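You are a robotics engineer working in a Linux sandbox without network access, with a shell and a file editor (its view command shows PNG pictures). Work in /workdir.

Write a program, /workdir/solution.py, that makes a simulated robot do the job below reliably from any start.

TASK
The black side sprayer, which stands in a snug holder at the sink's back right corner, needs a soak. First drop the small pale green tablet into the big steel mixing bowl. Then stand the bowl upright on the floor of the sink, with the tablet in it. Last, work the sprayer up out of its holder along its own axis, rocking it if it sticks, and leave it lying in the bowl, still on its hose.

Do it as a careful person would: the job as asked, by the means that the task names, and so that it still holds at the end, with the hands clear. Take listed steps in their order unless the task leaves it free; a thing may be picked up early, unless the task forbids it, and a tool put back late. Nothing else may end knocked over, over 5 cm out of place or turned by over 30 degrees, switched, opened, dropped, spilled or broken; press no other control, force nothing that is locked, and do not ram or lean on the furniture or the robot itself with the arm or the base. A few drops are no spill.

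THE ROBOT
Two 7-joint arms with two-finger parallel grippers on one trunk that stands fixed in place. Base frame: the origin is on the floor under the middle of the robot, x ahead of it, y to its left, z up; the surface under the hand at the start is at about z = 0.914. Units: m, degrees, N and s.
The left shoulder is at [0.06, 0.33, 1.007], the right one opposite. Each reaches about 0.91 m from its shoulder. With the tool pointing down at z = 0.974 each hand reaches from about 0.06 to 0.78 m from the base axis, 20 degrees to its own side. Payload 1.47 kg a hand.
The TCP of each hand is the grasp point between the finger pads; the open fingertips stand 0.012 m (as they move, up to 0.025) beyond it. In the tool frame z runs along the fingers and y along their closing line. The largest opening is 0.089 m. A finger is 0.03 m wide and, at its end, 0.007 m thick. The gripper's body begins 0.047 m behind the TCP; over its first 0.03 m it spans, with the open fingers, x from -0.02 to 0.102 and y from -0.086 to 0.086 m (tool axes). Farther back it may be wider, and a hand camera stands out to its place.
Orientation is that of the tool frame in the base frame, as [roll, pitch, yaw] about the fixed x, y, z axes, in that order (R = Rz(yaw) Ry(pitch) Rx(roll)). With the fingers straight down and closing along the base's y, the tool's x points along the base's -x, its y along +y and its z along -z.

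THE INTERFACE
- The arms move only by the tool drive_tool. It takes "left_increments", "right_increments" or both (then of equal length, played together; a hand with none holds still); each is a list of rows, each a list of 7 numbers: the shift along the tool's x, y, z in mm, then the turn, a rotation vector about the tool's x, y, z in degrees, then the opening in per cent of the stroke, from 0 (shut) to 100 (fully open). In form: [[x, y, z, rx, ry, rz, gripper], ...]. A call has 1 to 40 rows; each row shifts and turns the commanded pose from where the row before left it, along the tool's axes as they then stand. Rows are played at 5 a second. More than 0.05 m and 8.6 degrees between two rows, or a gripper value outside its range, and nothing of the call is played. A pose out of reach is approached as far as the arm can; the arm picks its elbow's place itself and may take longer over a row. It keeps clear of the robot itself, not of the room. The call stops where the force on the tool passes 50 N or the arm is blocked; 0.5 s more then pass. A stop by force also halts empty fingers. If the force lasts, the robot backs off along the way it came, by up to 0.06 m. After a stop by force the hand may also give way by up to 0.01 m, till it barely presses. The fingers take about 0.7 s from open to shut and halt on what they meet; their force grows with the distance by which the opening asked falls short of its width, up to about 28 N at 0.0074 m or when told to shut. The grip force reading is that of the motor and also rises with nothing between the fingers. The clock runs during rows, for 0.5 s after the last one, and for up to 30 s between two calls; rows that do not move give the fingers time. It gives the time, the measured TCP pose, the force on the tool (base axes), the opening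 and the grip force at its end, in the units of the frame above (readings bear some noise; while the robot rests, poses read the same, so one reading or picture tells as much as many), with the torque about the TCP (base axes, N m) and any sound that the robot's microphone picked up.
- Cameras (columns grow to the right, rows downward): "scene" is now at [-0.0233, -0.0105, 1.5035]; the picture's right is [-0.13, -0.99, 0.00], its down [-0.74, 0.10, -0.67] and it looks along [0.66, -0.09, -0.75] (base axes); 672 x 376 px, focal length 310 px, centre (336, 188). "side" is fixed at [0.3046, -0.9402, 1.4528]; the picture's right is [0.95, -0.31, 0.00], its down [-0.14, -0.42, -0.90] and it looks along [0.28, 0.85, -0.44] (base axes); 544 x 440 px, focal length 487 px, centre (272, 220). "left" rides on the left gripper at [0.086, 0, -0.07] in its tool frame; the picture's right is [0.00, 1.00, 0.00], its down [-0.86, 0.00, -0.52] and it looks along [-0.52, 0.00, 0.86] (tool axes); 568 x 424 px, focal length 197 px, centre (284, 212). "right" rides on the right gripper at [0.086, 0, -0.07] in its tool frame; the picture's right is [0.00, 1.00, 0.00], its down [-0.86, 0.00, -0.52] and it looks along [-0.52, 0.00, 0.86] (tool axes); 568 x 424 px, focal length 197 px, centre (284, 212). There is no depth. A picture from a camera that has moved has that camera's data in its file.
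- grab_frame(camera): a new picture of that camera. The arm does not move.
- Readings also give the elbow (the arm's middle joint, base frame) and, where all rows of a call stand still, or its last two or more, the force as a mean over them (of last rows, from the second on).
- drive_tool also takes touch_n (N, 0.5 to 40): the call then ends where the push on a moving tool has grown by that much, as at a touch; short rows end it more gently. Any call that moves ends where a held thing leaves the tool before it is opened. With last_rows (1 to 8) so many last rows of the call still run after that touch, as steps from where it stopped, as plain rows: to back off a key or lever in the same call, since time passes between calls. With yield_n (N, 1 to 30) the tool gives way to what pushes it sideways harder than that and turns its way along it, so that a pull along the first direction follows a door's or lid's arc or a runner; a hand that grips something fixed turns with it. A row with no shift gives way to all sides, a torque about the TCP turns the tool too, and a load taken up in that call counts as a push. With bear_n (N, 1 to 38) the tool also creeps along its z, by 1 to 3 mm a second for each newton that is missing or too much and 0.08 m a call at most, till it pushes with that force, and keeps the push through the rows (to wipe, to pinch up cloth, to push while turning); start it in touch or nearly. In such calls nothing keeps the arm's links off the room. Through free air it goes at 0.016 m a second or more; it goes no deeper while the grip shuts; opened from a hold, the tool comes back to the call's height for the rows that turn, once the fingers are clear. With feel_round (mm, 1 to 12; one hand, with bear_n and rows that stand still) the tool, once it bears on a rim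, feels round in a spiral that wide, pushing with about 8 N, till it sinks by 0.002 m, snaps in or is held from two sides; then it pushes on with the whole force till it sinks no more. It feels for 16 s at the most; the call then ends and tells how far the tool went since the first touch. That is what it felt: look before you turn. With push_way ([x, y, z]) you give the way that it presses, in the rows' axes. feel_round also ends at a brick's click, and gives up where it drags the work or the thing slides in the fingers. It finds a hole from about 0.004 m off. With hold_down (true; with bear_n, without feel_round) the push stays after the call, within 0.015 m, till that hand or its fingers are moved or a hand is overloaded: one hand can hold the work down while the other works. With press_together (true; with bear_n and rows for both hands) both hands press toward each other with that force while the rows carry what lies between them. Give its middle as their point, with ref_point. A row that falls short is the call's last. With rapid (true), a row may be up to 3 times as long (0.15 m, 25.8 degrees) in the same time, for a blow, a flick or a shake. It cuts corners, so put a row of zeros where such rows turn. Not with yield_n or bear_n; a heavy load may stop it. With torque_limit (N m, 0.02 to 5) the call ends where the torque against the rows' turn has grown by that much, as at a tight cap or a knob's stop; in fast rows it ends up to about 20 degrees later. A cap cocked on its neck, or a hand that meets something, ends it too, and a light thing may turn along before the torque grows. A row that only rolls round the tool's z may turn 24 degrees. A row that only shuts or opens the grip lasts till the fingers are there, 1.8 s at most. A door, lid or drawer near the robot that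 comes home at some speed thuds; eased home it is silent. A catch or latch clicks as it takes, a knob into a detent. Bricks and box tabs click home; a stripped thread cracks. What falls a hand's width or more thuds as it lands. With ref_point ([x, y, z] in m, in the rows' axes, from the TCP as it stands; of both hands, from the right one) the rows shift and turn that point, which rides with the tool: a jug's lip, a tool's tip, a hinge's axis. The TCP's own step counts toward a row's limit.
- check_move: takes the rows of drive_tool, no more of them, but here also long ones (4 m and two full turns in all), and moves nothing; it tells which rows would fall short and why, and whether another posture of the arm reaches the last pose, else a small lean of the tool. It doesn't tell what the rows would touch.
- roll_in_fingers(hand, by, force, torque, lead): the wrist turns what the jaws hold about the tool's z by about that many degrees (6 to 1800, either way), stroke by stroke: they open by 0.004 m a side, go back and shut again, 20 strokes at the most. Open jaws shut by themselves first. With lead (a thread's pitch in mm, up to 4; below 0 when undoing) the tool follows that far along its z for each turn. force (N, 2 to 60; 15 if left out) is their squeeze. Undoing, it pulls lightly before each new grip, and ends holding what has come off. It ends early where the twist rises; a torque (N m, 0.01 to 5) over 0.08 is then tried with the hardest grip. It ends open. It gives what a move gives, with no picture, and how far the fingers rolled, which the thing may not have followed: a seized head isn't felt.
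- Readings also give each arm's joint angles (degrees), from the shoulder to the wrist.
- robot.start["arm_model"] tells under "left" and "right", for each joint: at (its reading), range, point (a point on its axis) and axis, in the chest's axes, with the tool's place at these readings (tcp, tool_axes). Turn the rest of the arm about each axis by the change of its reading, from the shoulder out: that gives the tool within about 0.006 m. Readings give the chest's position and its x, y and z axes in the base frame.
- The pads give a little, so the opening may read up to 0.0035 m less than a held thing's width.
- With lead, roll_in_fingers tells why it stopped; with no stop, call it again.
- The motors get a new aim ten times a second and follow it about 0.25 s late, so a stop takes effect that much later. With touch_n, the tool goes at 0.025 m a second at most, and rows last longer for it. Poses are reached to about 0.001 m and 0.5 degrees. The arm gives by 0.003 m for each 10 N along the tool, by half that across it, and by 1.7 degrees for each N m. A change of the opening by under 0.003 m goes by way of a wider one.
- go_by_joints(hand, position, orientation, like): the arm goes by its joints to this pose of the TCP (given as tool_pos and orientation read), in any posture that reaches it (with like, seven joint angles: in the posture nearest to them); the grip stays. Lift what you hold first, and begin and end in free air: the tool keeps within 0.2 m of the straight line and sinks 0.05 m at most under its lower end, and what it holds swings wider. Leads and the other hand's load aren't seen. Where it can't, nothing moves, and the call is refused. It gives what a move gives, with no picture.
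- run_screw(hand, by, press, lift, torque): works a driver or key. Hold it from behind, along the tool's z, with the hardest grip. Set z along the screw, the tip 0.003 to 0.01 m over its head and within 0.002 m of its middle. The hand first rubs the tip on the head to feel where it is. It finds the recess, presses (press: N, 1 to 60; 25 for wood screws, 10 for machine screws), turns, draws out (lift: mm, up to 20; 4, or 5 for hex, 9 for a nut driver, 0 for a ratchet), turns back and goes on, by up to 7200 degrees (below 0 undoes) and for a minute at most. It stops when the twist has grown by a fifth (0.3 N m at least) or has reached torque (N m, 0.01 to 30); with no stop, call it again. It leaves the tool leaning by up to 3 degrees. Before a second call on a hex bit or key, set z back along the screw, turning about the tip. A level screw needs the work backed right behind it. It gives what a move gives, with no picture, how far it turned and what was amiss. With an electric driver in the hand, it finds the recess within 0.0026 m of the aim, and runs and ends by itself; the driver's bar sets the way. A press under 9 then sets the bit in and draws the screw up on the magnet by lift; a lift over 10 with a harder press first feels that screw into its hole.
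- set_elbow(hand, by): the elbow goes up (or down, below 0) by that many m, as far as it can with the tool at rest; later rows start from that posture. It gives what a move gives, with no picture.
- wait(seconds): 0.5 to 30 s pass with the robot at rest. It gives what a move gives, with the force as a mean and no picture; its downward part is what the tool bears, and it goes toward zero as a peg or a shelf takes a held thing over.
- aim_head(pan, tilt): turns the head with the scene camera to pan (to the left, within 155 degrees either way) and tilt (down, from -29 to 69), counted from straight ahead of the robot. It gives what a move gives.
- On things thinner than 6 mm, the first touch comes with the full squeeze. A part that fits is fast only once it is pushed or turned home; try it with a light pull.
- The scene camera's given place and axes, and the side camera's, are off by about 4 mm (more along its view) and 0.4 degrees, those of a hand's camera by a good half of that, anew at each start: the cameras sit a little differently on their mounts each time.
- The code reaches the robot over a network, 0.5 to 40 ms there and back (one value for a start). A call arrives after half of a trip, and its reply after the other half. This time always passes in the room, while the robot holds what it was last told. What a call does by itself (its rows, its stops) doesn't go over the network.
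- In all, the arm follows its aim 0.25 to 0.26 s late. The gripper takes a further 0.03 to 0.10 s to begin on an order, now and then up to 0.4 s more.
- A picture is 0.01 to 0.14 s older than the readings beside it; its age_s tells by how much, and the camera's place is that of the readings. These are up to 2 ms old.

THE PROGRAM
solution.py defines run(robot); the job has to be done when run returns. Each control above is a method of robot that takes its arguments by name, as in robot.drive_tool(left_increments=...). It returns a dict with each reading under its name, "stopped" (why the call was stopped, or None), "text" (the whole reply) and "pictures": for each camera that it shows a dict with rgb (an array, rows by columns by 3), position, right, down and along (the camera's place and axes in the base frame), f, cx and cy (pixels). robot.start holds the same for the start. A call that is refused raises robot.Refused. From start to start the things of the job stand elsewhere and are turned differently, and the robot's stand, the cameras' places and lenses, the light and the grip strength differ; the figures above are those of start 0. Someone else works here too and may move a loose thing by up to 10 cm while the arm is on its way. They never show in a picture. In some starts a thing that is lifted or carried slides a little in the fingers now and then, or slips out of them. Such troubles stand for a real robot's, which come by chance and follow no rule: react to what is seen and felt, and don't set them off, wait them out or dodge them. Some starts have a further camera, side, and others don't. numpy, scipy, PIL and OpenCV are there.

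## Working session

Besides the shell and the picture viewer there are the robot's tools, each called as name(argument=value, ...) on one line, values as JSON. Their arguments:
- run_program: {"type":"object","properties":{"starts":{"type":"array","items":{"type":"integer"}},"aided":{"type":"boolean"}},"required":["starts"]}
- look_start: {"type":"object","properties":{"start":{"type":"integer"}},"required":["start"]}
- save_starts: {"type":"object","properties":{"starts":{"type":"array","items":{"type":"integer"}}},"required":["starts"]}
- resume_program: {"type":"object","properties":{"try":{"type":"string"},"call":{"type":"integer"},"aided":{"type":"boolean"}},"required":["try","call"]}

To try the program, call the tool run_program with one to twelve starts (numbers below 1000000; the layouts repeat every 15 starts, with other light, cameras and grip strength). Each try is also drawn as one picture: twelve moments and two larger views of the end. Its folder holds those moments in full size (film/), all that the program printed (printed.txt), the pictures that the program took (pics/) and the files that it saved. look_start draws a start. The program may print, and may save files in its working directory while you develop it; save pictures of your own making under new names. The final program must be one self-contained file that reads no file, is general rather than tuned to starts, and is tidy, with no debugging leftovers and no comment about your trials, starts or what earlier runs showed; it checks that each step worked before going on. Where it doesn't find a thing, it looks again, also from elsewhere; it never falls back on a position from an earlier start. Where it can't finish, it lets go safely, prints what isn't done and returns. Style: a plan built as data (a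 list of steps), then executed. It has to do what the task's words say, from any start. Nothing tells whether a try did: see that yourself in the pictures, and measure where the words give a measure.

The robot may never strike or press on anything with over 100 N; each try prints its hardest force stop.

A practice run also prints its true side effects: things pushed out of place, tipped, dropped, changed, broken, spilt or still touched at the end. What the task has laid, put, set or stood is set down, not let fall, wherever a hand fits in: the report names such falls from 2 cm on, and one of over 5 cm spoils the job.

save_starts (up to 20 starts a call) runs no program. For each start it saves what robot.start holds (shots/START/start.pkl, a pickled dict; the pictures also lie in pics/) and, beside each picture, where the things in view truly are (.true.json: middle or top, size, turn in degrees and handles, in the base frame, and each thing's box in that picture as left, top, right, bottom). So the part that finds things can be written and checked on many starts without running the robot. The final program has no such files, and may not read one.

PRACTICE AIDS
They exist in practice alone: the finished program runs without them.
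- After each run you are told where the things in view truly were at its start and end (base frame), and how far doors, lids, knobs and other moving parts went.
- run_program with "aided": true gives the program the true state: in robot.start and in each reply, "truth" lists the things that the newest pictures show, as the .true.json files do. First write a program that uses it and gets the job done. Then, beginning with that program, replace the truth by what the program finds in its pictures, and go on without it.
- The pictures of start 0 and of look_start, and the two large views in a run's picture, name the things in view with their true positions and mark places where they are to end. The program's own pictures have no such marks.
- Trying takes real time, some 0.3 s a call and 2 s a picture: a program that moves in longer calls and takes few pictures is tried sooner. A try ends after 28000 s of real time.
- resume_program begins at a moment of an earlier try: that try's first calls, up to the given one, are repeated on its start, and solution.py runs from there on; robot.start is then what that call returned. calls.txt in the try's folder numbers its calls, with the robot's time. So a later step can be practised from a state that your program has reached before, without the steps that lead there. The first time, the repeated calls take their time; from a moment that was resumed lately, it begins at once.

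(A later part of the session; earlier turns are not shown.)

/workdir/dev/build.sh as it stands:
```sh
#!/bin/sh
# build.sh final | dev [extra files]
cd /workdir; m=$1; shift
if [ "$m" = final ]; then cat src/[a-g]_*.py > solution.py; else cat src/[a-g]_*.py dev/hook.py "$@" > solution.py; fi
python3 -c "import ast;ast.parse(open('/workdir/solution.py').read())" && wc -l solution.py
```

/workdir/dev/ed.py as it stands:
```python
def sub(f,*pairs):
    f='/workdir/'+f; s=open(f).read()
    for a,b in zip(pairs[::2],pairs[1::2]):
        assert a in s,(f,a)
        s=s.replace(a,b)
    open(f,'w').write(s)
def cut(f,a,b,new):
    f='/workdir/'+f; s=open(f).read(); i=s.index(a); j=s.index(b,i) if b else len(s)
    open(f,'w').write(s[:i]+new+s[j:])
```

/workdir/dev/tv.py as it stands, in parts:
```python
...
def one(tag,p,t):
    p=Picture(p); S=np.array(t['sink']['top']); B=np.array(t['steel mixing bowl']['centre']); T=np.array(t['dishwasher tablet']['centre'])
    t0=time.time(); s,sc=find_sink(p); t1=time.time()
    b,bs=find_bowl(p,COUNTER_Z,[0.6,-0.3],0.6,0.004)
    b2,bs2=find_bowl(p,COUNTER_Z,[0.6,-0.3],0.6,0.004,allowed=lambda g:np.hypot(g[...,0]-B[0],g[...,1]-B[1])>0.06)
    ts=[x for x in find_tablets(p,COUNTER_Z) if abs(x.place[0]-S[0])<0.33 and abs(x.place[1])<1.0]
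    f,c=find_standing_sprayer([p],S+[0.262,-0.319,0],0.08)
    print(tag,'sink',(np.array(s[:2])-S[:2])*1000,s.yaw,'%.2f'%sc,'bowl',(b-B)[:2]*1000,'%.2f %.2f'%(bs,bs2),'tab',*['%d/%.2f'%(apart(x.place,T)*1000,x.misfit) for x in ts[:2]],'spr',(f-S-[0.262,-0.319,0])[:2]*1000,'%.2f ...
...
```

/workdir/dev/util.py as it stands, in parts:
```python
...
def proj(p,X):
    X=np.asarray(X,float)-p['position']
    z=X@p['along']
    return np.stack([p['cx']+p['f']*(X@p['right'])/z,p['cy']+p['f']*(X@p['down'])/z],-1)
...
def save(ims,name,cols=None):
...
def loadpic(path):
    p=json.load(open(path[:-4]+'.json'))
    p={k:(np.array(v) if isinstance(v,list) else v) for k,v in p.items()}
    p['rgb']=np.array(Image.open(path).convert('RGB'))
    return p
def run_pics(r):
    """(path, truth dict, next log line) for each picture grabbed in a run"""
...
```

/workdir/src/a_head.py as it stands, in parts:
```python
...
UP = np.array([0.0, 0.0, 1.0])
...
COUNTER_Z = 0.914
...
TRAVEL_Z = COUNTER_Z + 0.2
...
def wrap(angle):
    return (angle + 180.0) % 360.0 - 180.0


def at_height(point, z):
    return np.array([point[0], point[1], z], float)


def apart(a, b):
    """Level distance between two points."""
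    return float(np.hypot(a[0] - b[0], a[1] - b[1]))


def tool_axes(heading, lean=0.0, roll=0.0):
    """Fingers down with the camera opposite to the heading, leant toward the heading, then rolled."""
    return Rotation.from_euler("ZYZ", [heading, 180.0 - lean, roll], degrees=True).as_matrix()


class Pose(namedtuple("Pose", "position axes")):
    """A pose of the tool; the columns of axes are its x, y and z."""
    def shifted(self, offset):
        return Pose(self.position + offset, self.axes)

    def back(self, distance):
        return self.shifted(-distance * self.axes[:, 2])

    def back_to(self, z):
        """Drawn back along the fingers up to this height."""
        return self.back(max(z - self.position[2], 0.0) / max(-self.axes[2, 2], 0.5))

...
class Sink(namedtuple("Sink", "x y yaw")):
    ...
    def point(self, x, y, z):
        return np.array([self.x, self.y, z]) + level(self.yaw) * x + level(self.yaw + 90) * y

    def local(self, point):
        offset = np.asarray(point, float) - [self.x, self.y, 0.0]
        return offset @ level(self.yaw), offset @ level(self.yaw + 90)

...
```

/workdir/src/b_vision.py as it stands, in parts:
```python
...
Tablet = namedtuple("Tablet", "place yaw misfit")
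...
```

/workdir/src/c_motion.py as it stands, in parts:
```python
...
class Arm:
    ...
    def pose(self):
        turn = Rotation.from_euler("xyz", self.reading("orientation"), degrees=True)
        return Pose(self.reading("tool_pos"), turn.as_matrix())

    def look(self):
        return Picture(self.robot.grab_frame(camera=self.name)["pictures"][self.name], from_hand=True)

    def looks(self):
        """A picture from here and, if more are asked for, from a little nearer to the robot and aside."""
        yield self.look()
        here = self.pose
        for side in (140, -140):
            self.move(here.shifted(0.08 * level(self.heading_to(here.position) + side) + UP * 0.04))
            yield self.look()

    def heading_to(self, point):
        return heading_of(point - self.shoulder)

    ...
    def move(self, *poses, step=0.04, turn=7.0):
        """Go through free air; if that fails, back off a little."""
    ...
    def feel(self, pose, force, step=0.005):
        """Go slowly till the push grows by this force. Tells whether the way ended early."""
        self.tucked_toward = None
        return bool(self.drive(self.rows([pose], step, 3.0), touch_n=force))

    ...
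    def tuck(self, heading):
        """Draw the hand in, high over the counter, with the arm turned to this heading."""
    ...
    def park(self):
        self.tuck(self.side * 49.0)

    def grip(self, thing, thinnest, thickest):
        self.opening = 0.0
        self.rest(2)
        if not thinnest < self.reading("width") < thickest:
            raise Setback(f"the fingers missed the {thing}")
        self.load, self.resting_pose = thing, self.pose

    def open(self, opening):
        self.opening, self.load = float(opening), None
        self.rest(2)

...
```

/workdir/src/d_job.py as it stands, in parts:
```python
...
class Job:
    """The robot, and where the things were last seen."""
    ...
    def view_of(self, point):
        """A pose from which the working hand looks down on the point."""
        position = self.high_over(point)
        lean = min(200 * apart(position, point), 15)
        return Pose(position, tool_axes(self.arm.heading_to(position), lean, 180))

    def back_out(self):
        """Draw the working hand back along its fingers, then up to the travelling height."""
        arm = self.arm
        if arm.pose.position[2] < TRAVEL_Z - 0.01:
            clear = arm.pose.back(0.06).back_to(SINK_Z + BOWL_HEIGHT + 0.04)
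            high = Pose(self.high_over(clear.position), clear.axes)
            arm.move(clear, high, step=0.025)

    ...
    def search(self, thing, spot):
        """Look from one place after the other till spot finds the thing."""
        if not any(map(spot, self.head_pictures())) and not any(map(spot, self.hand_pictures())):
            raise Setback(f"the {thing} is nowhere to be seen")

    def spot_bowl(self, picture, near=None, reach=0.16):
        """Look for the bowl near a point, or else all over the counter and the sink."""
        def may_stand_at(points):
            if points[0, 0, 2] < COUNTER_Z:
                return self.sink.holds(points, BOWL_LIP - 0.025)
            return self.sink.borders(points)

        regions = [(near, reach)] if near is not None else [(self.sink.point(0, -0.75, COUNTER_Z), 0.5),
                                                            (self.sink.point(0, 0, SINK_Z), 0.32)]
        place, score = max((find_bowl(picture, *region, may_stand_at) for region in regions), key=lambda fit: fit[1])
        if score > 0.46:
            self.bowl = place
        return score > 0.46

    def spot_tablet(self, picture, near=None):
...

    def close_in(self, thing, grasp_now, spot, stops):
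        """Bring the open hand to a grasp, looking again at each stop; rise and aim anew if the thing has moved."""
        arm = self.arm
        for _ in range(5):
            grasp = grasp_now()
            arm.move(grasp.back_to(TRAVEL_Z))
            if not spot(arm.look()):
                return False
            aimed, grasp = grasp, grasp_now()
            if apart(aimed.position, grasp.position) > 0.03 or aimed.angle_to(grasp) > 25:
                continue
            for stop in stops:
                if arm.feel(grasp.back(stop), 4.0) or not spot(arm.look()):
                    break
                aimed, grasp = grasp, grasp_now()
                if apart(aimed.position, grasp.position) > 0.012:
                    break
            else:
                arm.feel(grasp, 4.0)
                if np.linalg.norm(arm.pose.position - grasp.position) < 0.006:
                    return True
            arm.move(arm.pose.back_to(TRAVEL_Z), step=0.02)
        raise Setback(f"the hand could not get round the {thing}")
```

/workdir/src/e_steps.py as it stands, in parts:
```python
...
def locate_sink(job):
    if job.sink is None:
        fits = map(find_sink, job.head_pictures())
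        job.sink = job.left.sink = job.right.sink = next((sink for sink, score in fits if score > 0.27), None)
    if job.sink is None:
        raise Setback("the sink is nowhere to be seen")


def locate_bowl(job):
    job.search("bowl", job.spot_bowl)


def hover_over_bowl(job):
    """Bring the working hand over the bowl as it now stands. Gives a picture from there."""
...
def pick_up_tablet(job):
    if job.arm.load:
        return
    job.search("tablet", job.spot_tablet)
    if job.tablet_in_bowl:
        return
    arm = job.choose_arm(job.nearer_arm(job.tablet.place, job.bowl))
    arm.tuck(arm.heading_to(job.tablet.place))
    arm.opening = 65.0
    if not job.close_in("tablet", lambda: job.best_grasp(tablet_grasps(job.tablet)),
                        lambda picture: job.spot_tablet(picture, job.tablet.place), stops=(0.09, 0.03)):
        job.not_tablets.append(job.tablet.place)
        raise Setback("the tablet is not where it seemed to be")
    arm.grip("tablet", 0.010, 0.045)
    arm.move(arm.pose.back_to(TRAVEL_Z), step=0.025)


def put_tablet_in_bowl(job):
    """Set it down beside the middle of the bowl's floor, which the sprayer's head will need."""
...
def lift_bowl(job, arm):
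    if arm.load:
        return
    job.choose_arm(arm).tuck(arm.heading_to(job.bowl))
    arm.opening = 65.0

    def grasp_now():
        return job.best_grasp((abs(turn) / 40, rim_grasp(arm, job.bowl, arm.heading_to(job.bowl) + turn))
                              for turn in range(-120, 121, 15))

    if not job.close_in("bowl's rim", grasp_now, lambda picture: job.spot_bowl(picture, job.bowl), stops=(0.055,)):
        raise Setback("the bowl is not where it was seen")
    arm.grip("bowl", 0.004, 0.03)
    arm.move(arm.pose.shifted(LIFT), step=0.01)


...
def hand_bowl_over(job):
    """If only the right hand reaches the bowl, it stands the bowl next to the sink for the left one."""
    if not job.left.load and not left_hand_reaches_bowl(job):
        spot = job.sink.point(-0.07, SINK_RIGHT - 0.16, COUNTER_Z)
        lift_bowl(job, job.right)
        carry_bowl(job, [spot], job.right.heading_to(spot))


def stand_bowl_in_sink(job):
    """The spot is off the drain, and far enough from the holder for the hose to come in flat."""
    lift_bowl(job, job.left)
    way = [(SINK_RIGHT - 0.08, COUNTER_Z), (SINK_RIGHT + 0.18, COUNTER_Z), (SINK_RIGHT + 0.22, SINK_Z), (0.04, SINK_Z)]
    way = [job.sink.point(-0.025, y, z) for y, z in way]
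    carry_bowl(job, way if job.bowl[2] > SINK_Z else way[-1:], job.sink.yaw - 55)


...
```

```bash
cd /workdir && python3 - <<'E'
exec(open('dev/ed.py').read())
sub('src/d_job.py','''        if score > 0.46:
            self.bowl = place
        return score > 0.46
''','''        as_expected = near is not None and apart(place, near) < 0.025
        found = score > (0.33 if as_expected else 0.46)
        if found:
            self.bowl = place
        return found
''','def close_in(self, thing, grasp_now, spot, stops):','def close_in(self, thing, grasp_now, spot, stops, slack):','grasp.position) > 0.012:','grasp.position) > slack:')
sub('src/e_steps.py','stops=(0.09, 0.03)):','stops=(0.09, 0.03), slack=0.012):','''grasp_now, lambda picture: job.spot_bowl(picture, job.bowl), stops=(0.055,)):''','''grasp_now,
                        lambda picture: job.spot_bowl(picture, job.bowl), stops=(0.06,), slack=0.022):''')
E
cat > dev/x6.py <<'E'
def _dev_run(robot):
    job=Job(robot); arm=job.right; locate_sink(job); locate_bowl(job); rng=np.random.default_rng(int(job.sink.x*1e3+job.bowl[1]*1e4)%1000)
    def tab():
        arm.look(); t=robot.truth['dishwasher tablet']; return Tablet(at_height(t['centre'],COUNTER_Z),t['yaw'],0)
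    def pick(t,lean):
        h=min((t.yaw+k*90 for k in range(4)),key=lambda a:abs(wrap(a-arm.heading_to(t.place))))
        ax=tool_axes(h,lean,180); g=Pose(at_height(t.place-0.018*ax[:,2],COUNTER_Z+0.003+0.024*abs(ax[2,2])+0.015*abs(ax[2,0])),ax)
        arm.opening=65; arm.move(g.back_to(TRAVEL_Z)); arm.look(); arm.move(g.back(0.09)); arm.look(); arm.move(g.back(0.03)); arm.look(); arm.feel(g,4); arm.grip('tablet',0.01,0.05); arm.move(g.shifted(UP*0.08)); return h,g
    def spot():
        while True:
            p=job.sink.point(rng.uniform(-0.2,0.05),rng.uniform(-1.02,-0.7),COUNTER_Z)
            if apart(p,job.bowl)>0.27: return p
    job.search('tablet',job.spot_tablet); arm.tuck(arm.heading_to(job.tablet.place)); arm.move(job.view_of(job.tablet.place))
    h,g=pick(tab(),-24); p=job.sink.point(-0.05,job.sink.local(job.bowl)[1]-0.26,COUNTER_Z)
    arm.move(g.shifted(UP*0.17),Pose(p+UP*0.2,tool_axes(0,40,180))); arm.move(Pose(p+UP*0.085,tool_axes(0,88,180)),step=0.02); arm.open(60); arm.move(Pose(p+UP*0.2,tool_axes(0,40,180)),job.view_of(p))
    for k in range(3):
        t=tab(); arm.park(); robot.aim_head(pan=(0,-30,-10)[k],tilt=(45,45,58)[k]); robot.grab_frame(camera='scene'); arm.tuck(arm.heading_to(t.place))
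        h,g=pick(t,0); arm.move(g.back_to(TRAVEL_Z))
        if k==2: break
        p=spot(); q=Pose(at_height(p,g.position[2]+0.003),tool_axes(arm.heading_to(p)+rng.uniform(-40,40),0,180)); arm.move(q.back_to(TRAVEL_Z),q); arm.open(60); arm.move(q.back_to(TRAVEL_Z))
    put_tablet_in_bowl(job); hover_over_bowl(job); list(arm.looks()); arm.park(); robot.grab_frame(camera='scene')
    hand_bowl_over(job); stand_bowl_in_sink(job); hover_over_bowl(job); list(job.arm.looks()); job.arm.park(); robot.aim_head(pan=25,tilt=45); robot.grab_frame(camera='scene')
E
sh dev/build.sh dev dev/x6.py
```

```text
1067 solution.py
```

run_program(starts=[20,23], aided=true)

```text
start 20: the program ran to its end; ended at 183 s after 124 calls; force stops 0; side effects: none; picture: runs/025_start20/film.png
truly, at the start (base frame, m): dishwasher tablet middle [0.477, -0.645, 0.921], turned 20.0 degrees; steel mixing bowl middle [0.62, -0.125, 0.976], turned -178.0 degrees; sink top [0.64, 0.4, 0.695], turned -90.0 degrees; side sprayer middle [0.917, 0.089, 0.999], turned -90.0 degrees
truly, at the end (base frame, m): dishwasher tablet middle [0.628, 0.435, 0.706], turned 96.0 degrees; steel mixing bowl middle [0.59, 0.44, 0.757], turned 165.0 degrees; sink top [0.64, 0.4, 0.695], turned -90.0 degrees; side sprayer middle [0.917, 0.089, 0.999], turned -90.0 degrees
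truly, parts that move: cloth drawer slides from 0 (shut) to 380 (open) mm: 0 at the start, 0 to 0 on the way, 0 at the end; sprayer trigger slides from 0 (shut) to 5 (open) mm: -0 at the start, -0 to -0 on the way, -0 at the end; tap lever turns from 0 (shut) to 56 (open) degrees: 0 at the start, 0 to 0 on the way, 0 at the end; tap temperature dial turns from 0 (shut) to 75 (open) degrees: 0 at the start, 0 to 0 on the way, 0 at the end; right sink door turns from 0 (shut) to 120 (open) degrees: 0 at the start, 0 to 0 on the way, 0 at the end; soap pump slides from 0 (shut) to 14 (open) mm: -0 at the start, -0 to -0 on the way, -0 at the end

start 23: the program ran to its end; ended at 188 s after 124 calls; force stops 0; side effects: none; picture: runs/025_start23/film.png
truly, at the start (base frame, m): dishwasher tablet middle [0.513, -0.635, 0.921], turned 174.0 degrees; steel mixing bowl middle [0.51, -0.141, 0.976], turned -4.0 degrees; sink top [0.59, 0.4, 0.695], turned -90.0 degrees; side sprayer middle [0.867, 0.089, 0.999], turned -90.0 degrees
truly, at the end (base frame, m): dishwasher tablet middle [0.587, 0.443, 0.706], turned -171.0 degrees; steel mixing bowl middle [0.566, 0.439, 0.757], turned -15.0 degrees; sink top [0.59, 0.4, 0.695], turned -90.0 degrees; side sprayer middle [0.867, 0.089, 0.999], turned -90.0 degrees
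truly, parts that move: cloth drawer slides from 0 (shut) to 380 (open) mm: 0 at the start, 0 to 0 on the way, 0 at the end; sprayer trigger slides from 0 (shut) to 5 (open) mm: -0 at the start, -0 to -0 on the way, -0 at the end; tap lever turns from 0 (shut) to 56 (open) degrees: 0 at the start, 0 to 0 on the way, 0 at the end; tap temperature dial turns from 0 (shut) to 75 (open) degrees: 0 at the start, 0 to 0 on the way, 0 at the end; right sink door turns from 0 (shut) to 120 (open) degrees: 0 at the start, 0 to 0 on the way, 0 at the end; soap pump slides from 0 (shut) to 14 (open) mm: -0 at the start, -0 to -0 on the way, -0 at the end
```

```bash
cd /workdir && for r in runs/025*; do grep "TRUE  tablet" $r/log.txt | awk '{print $5,$9}' | uniq | tr '\n' ';'; echo; done
```

```text
0.921] 0;0.922] 0;1.001] 0;1.097] 65;1.0] 112;0.921] 180;0.922] 180;1.002] 168;1.094] 164;0.925] 180;0.921] 180;0.922] 180;1.002] 180;1.093] 180;0.923] 180;0.921] 180;0.922] 180;1.004] 179;1.094] 180;1.097] 180;1.062] 160;0.948] 160;0.929] 160;0.932] 160;0.925] 180;0.926] 180;0.951] 179;0.954] 180;0.952] 180;0.733] 180;0.707] 180;0.706] 180;
0.921] 0;0.922] 0;1.002] 2;1.097] 65;1.005] 110;0.921] 0;0.922] 0;1.001] 4;1.093] 6;0.924] 1;0.921] 0;0.922] 0;1.001] 0;1.095] 0;0.922] 0;0.921] 0;0.922] 0;1.004] 1;1.094] 1;1.096] 0;1.061] 20;0.949] 20;0.931] 20;0.934] 20;0.925] 0;0.926] 0;0.955] 0;0.952] 0;0.953] 0;0.734] 0;0.735] 1;0.707] 0;0.706] 0;
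```

```bash
cd /workdir && cat > dev/wcrop.py <<'E'
import sys,glob; sys.path.insert(0,'/workdir/dev')
from util import *
ims=[]
for r in sorted(sum([glob.glob('/workdir/runs/%s*'%a) for a in sys.argv[2:]],[])):
    for f,T,nx in run_pics(r)[::int(sys.argv[1])]:
        if T['tablet'][2]<60: continue
        p=loadpic(f); u,v=proj(p,T['tablet'][0]); s=0.06*p['f']/np.linalg.norm(T['tablet'][0]-p['position'])
        ims.append(cv2.resize(cv2.getRectSubPix(p['rgb'],(int(2*s),int(2*s)),(float(u),float(v))),(150,150),interpolation=cv2.INTER_CUBIC))
save(ims,'v.png',9)
E
python3 dev/wcrop.py 1 025
```

```text
(no output)
```

View /workdir/v.png

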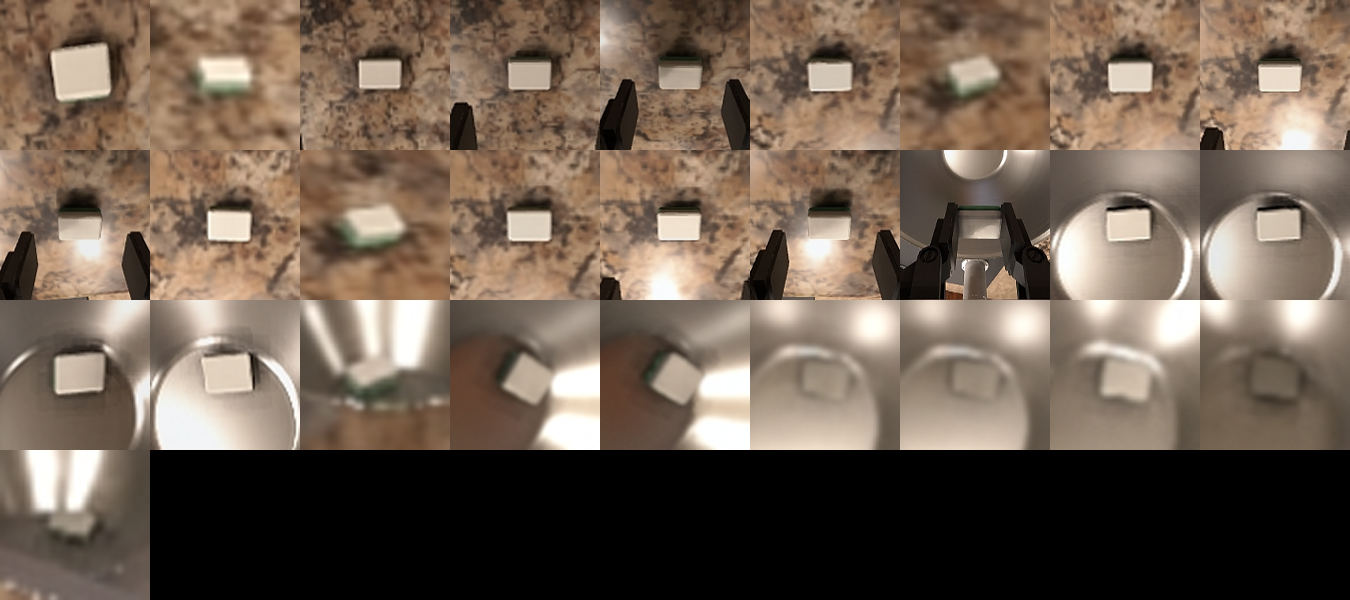

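```bash
cd /workdir && python3 - <<'E'
exec(open('dev/ed.py').read())
cut('dev/x6.py',"    h,g=pick(tab(),-24)","    for k in range(3):",'''    for k in range(4):
        t=tab()
        if robot.truth['dishwasher tablet']['tilt']>60: break
        h,g=pick(t,-26); p=job.sink.point(-0.05,job.sink.local(job.bowl)[1]-0.27,COUNTER_Z)
        arm.move(g.shifted(UP*0.17),Pose(p+UP*0.2,tool_axes(0,40,180))); arm.move(Pose(p+UP*(0.058,0.066,0.052,0.075)[k],tool_axes(0,85,180)),step=0.02); arm.open(60); arm.move(Pose(p+UP*0.2,tool_axes(0,40,180)),job.view_of(p))
''')
sub('dev/x6.py',"list(job.arm.looks()); job.arm.park()","job.arm.move(Pose(job.bowl+UP*0.15,tool_axes(job.arm.heading_to(job.bowl),14,180))); job.arm.look(); job.arm.move(job.arm.pose.shifted([0,0.06,0.01])); job.arm.look(); job.back_out(); job.arm.park()")
E
sh dev/build.sh dev dev/x6.py
```

```text
1070 solution.py
```

run_program(starts=[16,17,23,25,29,35,43], aided=true)

```text
start 16: the program crashed; ended at 39 s after 25 calls; force stops 0; side effects: tablet is still touched; picture: runs/026_start16/film.png
truly, at the start (base frame, m): dishwasher tablet middle [0.369, -0.507, 0.921], turned 42.0 degrees; steel mixing bowl middle [0.555, -0.159, 0.976], turned -42.0 degrees; sink top [0.49, 0.45, 0.695], turned -90.0 degrees; side sprayer middle [0.767, 0.139, 0.999], turned -90.0 degrees; sprayer trigger middle [0.731, 0.131, 1.032], slid to -0.0 (shut 0.0, open 0.005)
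truly, at the end (base frame, m): dishwasher tablet middle [0.463, -0.43, 1.018], turned 90.0 degrees; steel mixing bowl middle [0.555, -0.159, 0.976], turned -42.0 degrees; sink top [0.49, 0.45, 0.695], turned -90.0 degrees; side sprayer middle [0.767, 0.139, 0.999], turned -90.0 degrees; enamel mug middle [0.7, -0.55, 0.954], turned -130.0 degrees; sponge middle [0.385, -0.74, 0.93]; dishwasher start button middle [0.229, -0.525, 0.746], slid to -0.0 (shut 0.0, open 0.003)
truly, parts that move: sprayer trigger slides from 0 (shut) to 5 (open) mm: -0 at the start, -0 to -0 on the way, -0 at the end; dishwasher start button slides from 0 (shut) to 3 (open) mm: -0 at the start, -0 to -0 on the way, -0 at the end
Traceback (most recent call last):
  File "solution.py", line 1045, in run
    globals().get('_dev_run', _run)(_spy)
    ~~~~~~~~~~~~~~~~~~~~~~~~~~~~~~~^^^^^^
  File "solution.py", line 1063, in _dev_run
    arm.move(g.shifted(UP*0.17),Pose(p+UP*0.2,tool_axes(0,40,180))); arm.move(Pose(p+UP*(0.058,0.066,0.052,0.075)[k],tool_axes(0,85,180)),step=0.02); arm.open(60); arm.move(Pose(p+UP*0.2,tool_axes(0,40,180)),job.view_of(p))
                                                                     ~~~~~~~~^^^^^^^^^^^^^^^^^^^^^^^^^^^^^^^^^^^^^^^^^^^^^^^^^^^^^^^^^^^^^^^^^^^^^^^
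  File "solution.py", line 460, in move
    raise Setback(f"the {self.name} hand did not arrive ({stopped})")
<run_path>.Setback: the right hand did not arrive (stopped in row 11 (right hand): the arm was blocked; the commanded pose is now the measured one)

start 17: the program ran to its end; ended at 182 s after 125 calls; force stops 0; side effects: none; picture: runs/026_start17/film.png
truly, at the start (base frame, m): dishwasher tablet middle [0.441, -0.655, 0.921], turned 69.0 degrees; steel mixing bowl middle [0.637, -0.218, 0.976], turned 140.0 degrees; sink top [0.59, 0.35, 0.695], turned -90.0 degrees; side sprayer middle [0.867, 0.039, 0.999], turned -90.0 degrees
truly, at the end (base frame, m): dishwasher tablet middle [0.602, 0.413, 0.711], turned 92.0 degrees; steel mixing bowl middle [0.573, 0.409, 0.757], turned 132.0 degrees; sink top [0.59, 0.35, 0.695], turned -90.0 degrees; side sprayer middle [0.867, 0.039, 0.999], turned -90.0 degrees
truly, parts that move: cloth drawer slides from 0 (shut) to 380 (open) mm: 0 at the start, 0 to 0 on the way, 0 at the end; sprayer trigger slides from 0 (shut) to 5 (open) mm: -0 at the start, -0 to -0 on the way, -0 at the end; tap lever turns from 0 (shut) to 56 (open) degrees: 0 at the start, 0 to 0 on the way, 0 at the end; tap temperature dial turns from 0 (shut) to 75 (open) degrees: 0 at the start, 0 to 0 on the way, 0 at the end; right sink door turns from 0 (shut) to 120 (open) degrees: 0 at the start, 0 to 0 on the way, 0 at the end; soap pump slides from 0 (shut) to 14 (open) mm: -0 at the start, -0 to -0 on the way, -0 at the end

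start 23: the program crashed; ended at 39 s after 25 calls; force stops 0; side effects: tablet is still touched; picture: runs/026_start23/film.png
truly, at the start (base frame, m): dishwasher tablet middle [0.513, -0.635, 0.921], turned 174.0 degrees; steel mixing bowl middle [0.51, -0.141, 0.976], turned -4.0 degrees; sink top [0.59, 0.4, 0.695], turned -90.0 degrees; side sprayer middle [0.867, 0.089, 0.999], turned -90.0 degrees
truly, at the end (base frame, m): dishwasher tablet middle [0.565, -0.415, 1.02], turned -4.0 degrees; steel mixing bowl middle [0.51, -0.141, 0.976], turned -4.0 degrees; sink top [0.59, 0.4, 0.695], turned -90.0 degrees; side sprayer middle [0.867, 0.089, 0.999], turned -90.0 degrees; enamel mug middle [0.8, -0.6, 0.954], turned -130.0 degrees; sponge middle [0.485, -0.79, 0.93]
Traceback (most recent call last):
  File "solution.py", line 1045, in run
    globals().get('_dev_run', _run)(_spy)
    ~~~~~~~~~~~~~~~~~~~~~~~~~~~~~~~^^^^^^
  File "solution.py", line 1063, in _dev_run
    arm.move(g.shifted(UP*0.17),Pose(p+UP*0.2,tool_axes(0,40,180))); arm.move(Pose(p+UP*(0.058,0.066,0.052,0.075)[k],tool_axes(0,85,180)),step=0.02); arm.open(60); arm.move(Pose(p+UP*0.2,tool_axes(0,40,180)),job.view_of(p))
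                                                                     ~~~~~~~~^^^^^^^^^^^^^^^^^^^^^^^^^^^^^^^^^^^^^^^^^^^^^^^^^^^^^^^^^^^^^^^^^^^^^^^
  File "solution.py", line 460, in move
    raise Setback(f"the {self.name} hand did not arrive ({stopped})")
<run_path>.Setback: the right hand did not arrive (stopped in row 11 (right hand): the arm was blocked; the commanded pose is now the measured one)

start 25: the program ran to its end; ended at 255 s after 166 calls; force stops 0; side effects: none; picture: runs/026_start25/film.png
truly, at the start (base frame, m): dishwasher tablet middle [0.676, -0.563, 0.921], turned -157.0 degrees; steel mixing bowl middle [0.514, -0.169, 0.976], turned 71.0 degrees; sink top [0.64, 0.4, 0.695], turned -90.0 degrees; side sprayer middle [0.917, 0.089, 0.999], turned -90.0 degrees
truly, at the end (base frame, m): dishwasher tablet middle [0.641, 0.431, 0.706], turned -176.0 degrees; steel mixing bowl middle [0.621, 0.429, 0.757], turned 58.0 degrees; sink top [0.64, 0.4, 0.695], turned -90.0 degrees; side sprayer middle [0.917, 0.089, 0.999], turned -90.0 degrees
truly, parts that move: dishwasher power button slides from 0 (shut) to 3 (open) mm: -0 at the start, -0 to -0 on the way, -0 at the end; sprayer trigger slides from 0 (shut) to 5 (open) mm: -0 at the start, -0 to -0 on the way, -0 at the end; tap lever turns from 0 (shut) to 56 (open) degrees: 0 at the start, 0 to 0 on the way, 0 at the end; tap temperature dial turns from 0 (shut) to 75 (open) degrees: 0 at the start, 0 to 0 on the way, 0 at the end; right sink door turns from 0 (shut) to 120 (open) degrees: 0 at the start, 0 to 0 on the way, 0 at the end; soap pump slides from 0 (shut) to 14 (open) mm: -0 at the start, -0 to -0 on the way, -0 at the end

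start 29: the program ran to its end; ended at 258 s after 166 calls; force stops 0; side effects: none; picture: runs/026_start29/film.png
truly, at the start (base frame, m): dishwasher tablet middle [0.473, -0.449, 0.921], turned 94.0 degrees; steel mixing bowl middle [0.547, -0.177, 0.976], turned 128.0 degrees; sink top [0.59, 0.4, 0.695], turned -90.0 degrees; side sprayer middle [0.867, 0.089, 0.999], turned -90.0 degrees
truly, at the end (base frame, m): dishwasher tablet middle [0.593, 0.432, 0.706], turned 92.0 degrees; steel mixing bowl middle [0.556, 0.437, 0.757], turned 114.0 degrees; sink top [0.59, 0.4, 0.695], turned -90.0 degrees; side sprayer middle [0.867, 0.089, 0.999], turned -90.0 degrees
truly, parts that move: sprayer trigger slides from 0 (shut) to 5 (open) mm: -0 at the start, -0 to -0 on the way, -0 at the end; tap lever turns from 0 (shut) to 56 (open) degrees: 0 at the start, 0 to 0 on the way, 0 at the end; tap temperature dial turns from 0 (shut) to 75 (open) degrees: 0 at the start, 0 to 0 on the way, 0 at the end; right sink door turns from 0 (shut) to 120 (open) degrees: 0 at the start, 0 to 0 on the way, 0 at the end; soap pump slides from 0 (shut) to 14 (open) mm: -0 at the start, -0 to -0 on the way, -0 at the end

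start 35: the program crashed; ended at 39 s after 25 calls; force stops 1, the hardest at 50 N; side effects: tablet is still touched; picture: runs/026_start35/film.png
truly, at the start (base frame, m): dishwasher tablet middle [0.477, -0.645, 0.921], turned 20.0 degrees; steel mixing bowl middle [0.62, -0.125, 0.976], turned -178.0 degrees; sink top [0.64, 0.4, 0.695], turned -90.0 degrees; side sprayer middle [0.917, 0.089, 0.999], turned -90.0 degrees
truly, at the end (base frame, m): dishwasher tablet middle [0.625, -0.397, 1.024], turned 91.0 degrees; steel mixing bowl middle [0.62, -0.125, 0.976], turned -178.0 degrees; sink top [0.64, 0.4, 0.695], turned -90.0 degrees; side sprayer middle [0.917, 0.089, 0.999], turned -90.0 degrees; enamel mug middle [0.85, -0.6, 0.954], turned -130.0 degrees; sponge middle [0.535, -0.79, 0.93]
truly, parts that move: cloth drawer slides from 0 (shut) to 380 (open) mm: 0 at the start, 0 to 0 on the way, 0 at the end
Traceback (most recent call last):
  File "solution.py", line 1045, in run
    globals().get('_dev_run', _run)(_spy)
    ~~~~~~~~~~~~~~~~~~~~~~~~~~~~~~~^^^^^^
  File "solution.py", line 1063, in _dev_run
    arm.move(g.shifted(UP*0.17),Pose(p+UP*0.2,tool_axes(0,40,180))); arm.move(Pose(p+UP*(0.058,0.066,0.052,0.075)[k],tool_axes(0,85,180)),step=0.02); arm.open(60); arm.move(Pose(p+UP*0.2,tool_axes(0,40,180)),job.view_of(p))
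                                                                     ~~~~~~~~^^^^^^^^^^^^^^^^^^^^^^^^^^^^^^^^^^^^^^^^^^^^^^^^^^^^^^^^^^^^^^^^^^^^^^^
  File "solution.py", line 460, in move
    raise Setback(f"the {self.name} hand did not arrive ({stopped})")
<run_path>.Setback: the right hand did not arrive (stopped in row 10 (right hand): the force on the tool passed its limit at 50 N (the readings are from after the stop); the commanded pose is now the measured one)

start 43: the program ran to its end; ended at 182 s after 125 calls; force stops 0; side effects: none; picture: runs/026_start43/film.png
truly, at the start (base frame, m): dishwasher tablet middle [0.377, -0.365, 0.921], turned -137.0 degrees; steel mixing bowl middle [0.596, -0.212, 0.976], turned 79.0 degrees; sink top [0.49, 0.35, 0.695], turned -90.0 degrees; side sprayer middle [0.767, 0.039, 0.999], turned -90.0 degrees
truly, at the end (base frame, m): dishwasher tablet middle [0.473, 0.394, 0.711], turned -87.0 degrees; steel mixing bowl middle [0.444, 0.393, 0.757], turned 69.0 degrees; sink top [0.49, 0.35, 0.695], turned -90.0 degrees; side sprayer middle [0.767, 0.039, 0.999], turned -90.0 degrees
truly, parts that move: dishwasher power button slides from 0 (shut) to 3 (open) mm: -0 at the start, -0 to -0 on the way, -0 at the end; dishwasher start button slides from 0 (shut) to 3 (open) mm: -0 at the start, -0 to -0 on the way, -0 at the end; sprayer trigger slides from 0 (shut) to 5 (open) mm: -0 at the start, -0 to -0 on the way, -0 at the end; tap lever turns from 0 (shut) to 56 (open) degrees: 0 at the start, 0 to 0 on the way, 0 at the end; tap temperature dial turns from 0 (shut) to 75 (open) degrees: 0 at the start, 0 to 0 on the way, 0 at the end; right sink door turns from 0 (shut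) to 120 (open) degrees: 0 at the start, 0 to 0 on the way, 0 at the end; soap pump slides from 0 (shut) to 14 (open) mm: -0 at the start, -0 to -0 on the way, -0 at the end
```

```bash
cd /workdir && for r in runs/026*; do grep "TRUE  tablet" $r/log.txt | grep "0.92[12]\]" | awk '{print $3,$4,$9}' | uniq -f2 | tr '\n' ';'; echo; done; python3 dev/wcrop.py 4 026
```

```text
[0.369, -0.507, 0;
[0.441, -0.655, 0;
[0.513, -0.635, 0;
[0.676, -0.563, 0;
[0.473, -0.449, 0;
[0.477, -0.645, 0;
[0.377, -0.365, 0;
```

View /workdir/v.png

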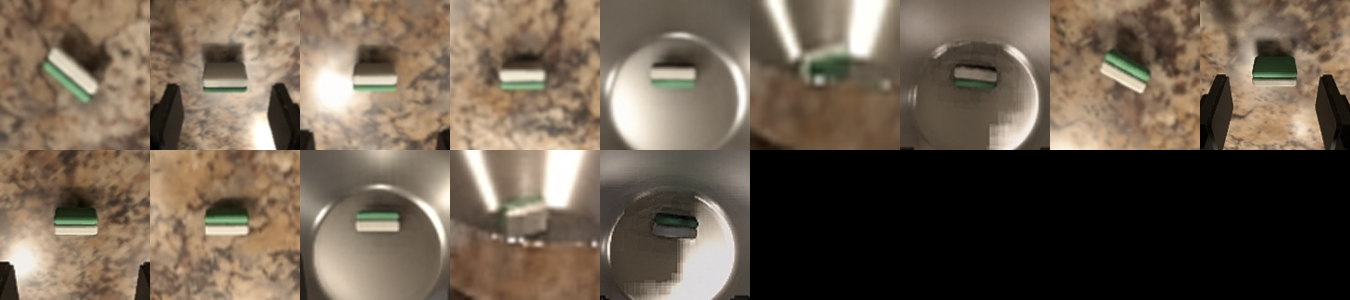

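```bash
cd /workdir && python3 - <<'E'
exec(open('dev/ed.py').read())
cut('dev/x6.py',"    for k in range(4):","    for k in range(3):",'''    for k in range(5):
        t=tab()
        if robot.truth['dishwasher tablet']['tilt']>150: break
        h,g=pick(t,-26); p=job.sink.point(-0.1,job.sink.local(job.bowl)[1]-0.27,COUNTER_Z)
        q=Pose(p+UP*0.032,tool_axes(0,52,180))
        arm.move(g.shifted(UP*0.17),q.shifted(UP*0.17)); arm.move(q.shifted(UP*0.04),step=0.02); arm.feel(q,3); arm.open(60); arm.move(q.shifted(UP*0.17),job.view_of(p))
''')
E
sh dev/build.sh dev dev/x6.py
```

```text
1071 solution.py
```

run_program(starts=[17,43,25,29,36,38], aided=true)

```text
start 17: the program ran to its end; ended at 213 s after 141 calls; force stops 0; side effects: none; picture: runs/027_start17/film.png
truly, at the start (base frame, m): dishwasher tablet middle [0.441, -0.655, 0.921], turned 69.0 degrees; steel mixing bowl middle [0.637, -0.218, 0.976], turned 140.0 degrees; sink top [0.59, 0.35, 0.695], turned -90.0 degrees; side sprayer middle [0.867, 0.039, 0.999], turned -90.0 degrees
truly, at the end (base frame, m): dishwasher tablet middle [0.594, 0.406, 0.706], turned 91.0 degrees; steel mixing bowl middle [0.574, 0.406, 0.757], turned 134.0 degrees; sink top [0.59, 0.35, 0.695], turned -90.0 degrees; side sprayer middle [0.867, 0.039, 0.999], turned -90.0 degrees
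truly, parts that move: cloth drawer slides from 0 (shut) to 380 (open) mm: 0 at the start, 0 to 0 on the way, 0 at the end; sprayer trigger slides from 0 (shut) to 5 (open) mm: -0 at the start, -0 to -0 on the way, -0 at the end; tap lever turns from 0 (shut) to 56 (open) degrees: 0 at the start, 0 to 0 on the way, 0 at the end; tap temperature dial turns from 0 (shut) to 75 (open) degrees: 0 at the start, 0 to 0 on the way, 0 at the end; right sink door turns from 0 (shut) to 120 (open) degrees: 0 at the start, 0 to 0 on the way, 0 at the end; soap pump slides from 0 (shut) to 14 (open) mm: -0 at the start, -0 to -0 on the way, -0 at the end

start 43: the program ran to its end; ended at 209 s after 141 calls; force stops 0; side effects: none; picture: runs/027_start43/film.png
truly, at the start (base frame, m): dishwasher tablet middle [0.377, -0.365, 0.921], turned -137.0 degrees; steel mixing bowl middle [0.596, -0.212, 0.976], turned 79.0 degrees; sink top [0.49, 0.35, 0.695], turned -90.0 degrees; side sprayer middle [0.767, 0.039, 0.999], turned -90.0 degrees
truly, at the end (base frame, m): dishwasher tablet middle [0.489, 0.393, 0.706], turned -85.0 degrees; steel mixing bowl middle [0.464, 0.394, 0.757], turned 70.0 degrees; sink top [0.49, 0.35, 0.695], turned -90.0 degrees; side sprayer middle [0.767, 0.039, 0.999], turned -90.0 degrees
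truly, parts that move: dishwasher power button slides from 0 (shut) to 3 (open) mm: -0 at the start, -0 to -0 on the way, -0 at the end; dishwasher start button slides from 0 (shut) to 3 (open) mm: -0 at the start, -0 to -0 on the way, -0 at the end; sprayer trigger slides from 0 (shut) to 5 (open) mm: -0 at the start, -0 to -0 on the way, -0 at the end; tap lever turns from 0 (shut) to 56 (open) degrees: 0 at the start, 0 to 0 on the way, 0 at the end; tap temperature dial turns from 0 (shut) to 75 (open) degrees: 0 at the start, 0 to 0 on the way, 0 at the end; right sink door turns from 0 (shut) to 120 (open) degrees: 0 at the start, 0 to 0 on the way, 0 at the end; soap pump slides from 0 (shut) to 14 (open) mm: -0 at the start, -0 to -0 on the way, -0 at the end

start 25: the program ran to its end; ended at 219 s after 141 calls; force stops 0; side effects: none; picture: runs/027_start25/film.png
truly, at the start (base frame, m): dishwasher tablet middle [0.676, -0.563, 0.921], turned -157.0 degrees; steel mixing bowl middle [0.514, -0.169, 0.976], turned 71.0 degrees; sink top [0.64, 0.4, 0.695], turned -90.0 degrees; side sprayer middle [0.917, 0.089, 0.999], turned -90.0 degrees
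truly, at the end (base frame, m): dishwasher tablet middle [0.652, 0.416, 0.706], turned 9.0 degrees; steel mixing bowl middle [0.617, 0.426, 0.757], turned 57.0 degrees; sink top [0.64, 0.4, 0.695], turned -90.0 degrees; side sprayer middle [0.917, 0.089, 0.999], turned -90.0 degrees
truly, parts that move: dishwasher power button slides from 0 (shut) to 3 (open) mm: -0 at the start, -0 to -0 on the way, -0 at the end; sprayer trigger slides from 0 (shut) to 5 (open) mm: -0 at the start, -0 to -0 on the way, -0 at the end; tap lever turns from 0 (shut) to 56 (open) degrees: 0 at the start, 0 to 0 on the way, 0 at the end; tap temperature dial turns from 0 (shut) to 75 (open) degrees: 0 at the start, 0 to 0 on the way, 0 at the end; right sink door turns from 0 (shut) to 120 (open) degrees: 0 at the start, 0 to 0 on the way, 0 at the end; soap pump slides from 0 (shut) to 14 (open) mm: -0 at the start, -0 to -0 on the way, -0 at the end

start 29: the program ran to its end; ended at 219 s after 141 calls; force stops 0; side effects: none; picture: runs/027_start29/film.png
truly, at the start (base frame, m): dishwasher tablet middle [0.473, -0.449, 0.921], turned 94.0 degrees; steel mixing bowl middle [0.547, -0.177, 0.976], turned 128.0 degrees; sink top [0.59, 0.4, 0.695], turned -90.0 degrees; side sprayer middle [0.867, 0.089, 0.999], turned -90.0 degrees
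truly, at the end (base frame, m): dishwasher tablet middle [0.597, 0.436, 0.706], turned 94.0 degrees; steel mixing bowl middle [0.56, 0.44, 0.757], turned 115.0 degrees; sink top [0.59, 0.4, 0.695], turned -90.0 degrees; side sprayer middle [0.867, 0.089, 0.999], turned -90.0 degrees
truly, parts that move: sprayer trigger slides from 0 (shut) to 5 (open) mm: -0 at the start, -0 to -0 on the way, -0 at the end; tap lever turns from 0 (shut) to 56 (open) degrees: 0 at the start, 0 to 0 on the way, 0 at the end; tap temperature dial turns from 0 (shut) to 75 (open) degrees: 0 at the start, 0 to 0 on the way, 0 at the end; right sink door turns from 0 (shut) to 120 (open) degrees: 0 at the start, 0 to 0 on the way, 0 at the end; soap pump slides from 0 (shut) to 14 (open) mm: -0 at the start, -0 to -0 on the way, -0 at the end

start 36: the program ran to its end; ended at 242 s after 155 calls; force stops 0; side effects: none; picture: runs/027_start36/film.png
truly, at the start (base frame, m): dishwasher tablet middle [0.415, -0.583, 0.921], turned -49.0 degrees; steel mixing bowl middle [0.722, -0.254, 0.976], turned -36.0 degrees; sink top [0.64, 0.45, 0.695], turned -90.0 degrees; side sprayer middle [0.917, 0.139, 0.999], turned -90.0 degrees
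truly, at the end (base frame, m): dishwasher tablet middle [0.633, 0.489, 0.706], turned -171.0 degrees; steel mixing bowl middle [0.613, 0.49, 0.757], turned -34.0 degrees; sink top [0.64, 0.45, 0.695], turned -90.0 degrees; side sprayer middle [0.917, 0.139, 0.999], turned -90.0 degrees
truly, parts that move: cloth drawer slides from 0 (shut) to 380 (open) mm: 0 at the start, 0 to 0 on the way, 0 at the end; sprayer trigger slides from 0 (shut) to 5 (open) mm: -0 at the start, -0 to -0 on the way, -0 at the end; tap lever turns from 0 (shut) to 56 (open) degrees: 0 at the start, 0 to 0 on the way, 0 at the end; tap temperature dial turns from 0 (shut) to 75 (open) degrees: 0 at the start, 0 to 0 on the way, 0 at the end; right sink door turns from 0 (shut) to 120 (open) degrees: 0 at the start, 0 to 0 on the way, 0 at the end; soap pump slides from 0 (shut) to 14 (open) mm: -0 at the start, -0 to -0 on the way, -0 at the end

start 38: the program ran to its end; ended at 213 s after 141 calls; force stops 0; side effects: none; picture: runs/027_start38/film.png
truly, at the start (base frame, m): dishwasher tablet middle [0.513, -0.635, 0.921], turned 174.0 degrees; steel mixing bowl middle [0.51, -0.141, 0.976], turned -4.0 degrees; sink top [0.59, 0.4, 0.695], turned -90.0 degrees; side sprayer middle [0.867, 0.089, 0.999], turned -90.0 degrees
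truly, at the end (base frame, m): dishwasher tablet middle [0.582, 0.443, 0.706], turned 11.0 degrees; steel mixing bowl middle [0.562, 0.439, 0.757], turned -15.0 degrees; sink top [0.59, 0.4, 0.695], turned -90.0 degrees; side sprayer middle [0.867, 0.089, 0.999], turned -90.0 degrees
truly, parts that move: sprayer trigger slides from 0 (shut) to 5 (open) mm: -0 at the start, -0 to -0 on the way, -0 at the end; tap lever turns from 0 (shut) to 56 (open) degrees: 0 at the start, 0 to 0 on the way, 0 at the end; tap temperature dial turns from 0 (shut) to 75 (open) degrees: 0 at the start, 0 to 0 on the way, 0 at the end; right sink door turns from 0 (shut) to 120 (open) degrees: 0 at the start, 0 to 0 on the way, 0 at the end; soap pump slides from 0 (shut) to 14 (open) mm: -0 at the start, -0 to -0 on the way, -0 at the end
```

```bash
cd /workdir && for r in runs/027*; do grep "TRUE  tablet" $r/log.txt | grep "0.9[23].\] yaw" | awk '{print $9}' | uniq | tr '\n' ';'; echo; done; python3 dev/wcrop.py 5 027
```

```text
0;78;90;163;180;160;180;
0;66;90;171;180;160;180;
0;82;90;165;180;160;180;
0;78;90;168;180;179;180;179;180;160;180;
0;78;90;170;180;179;180;160;180;
0;78;90;168;180;160;180;
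```

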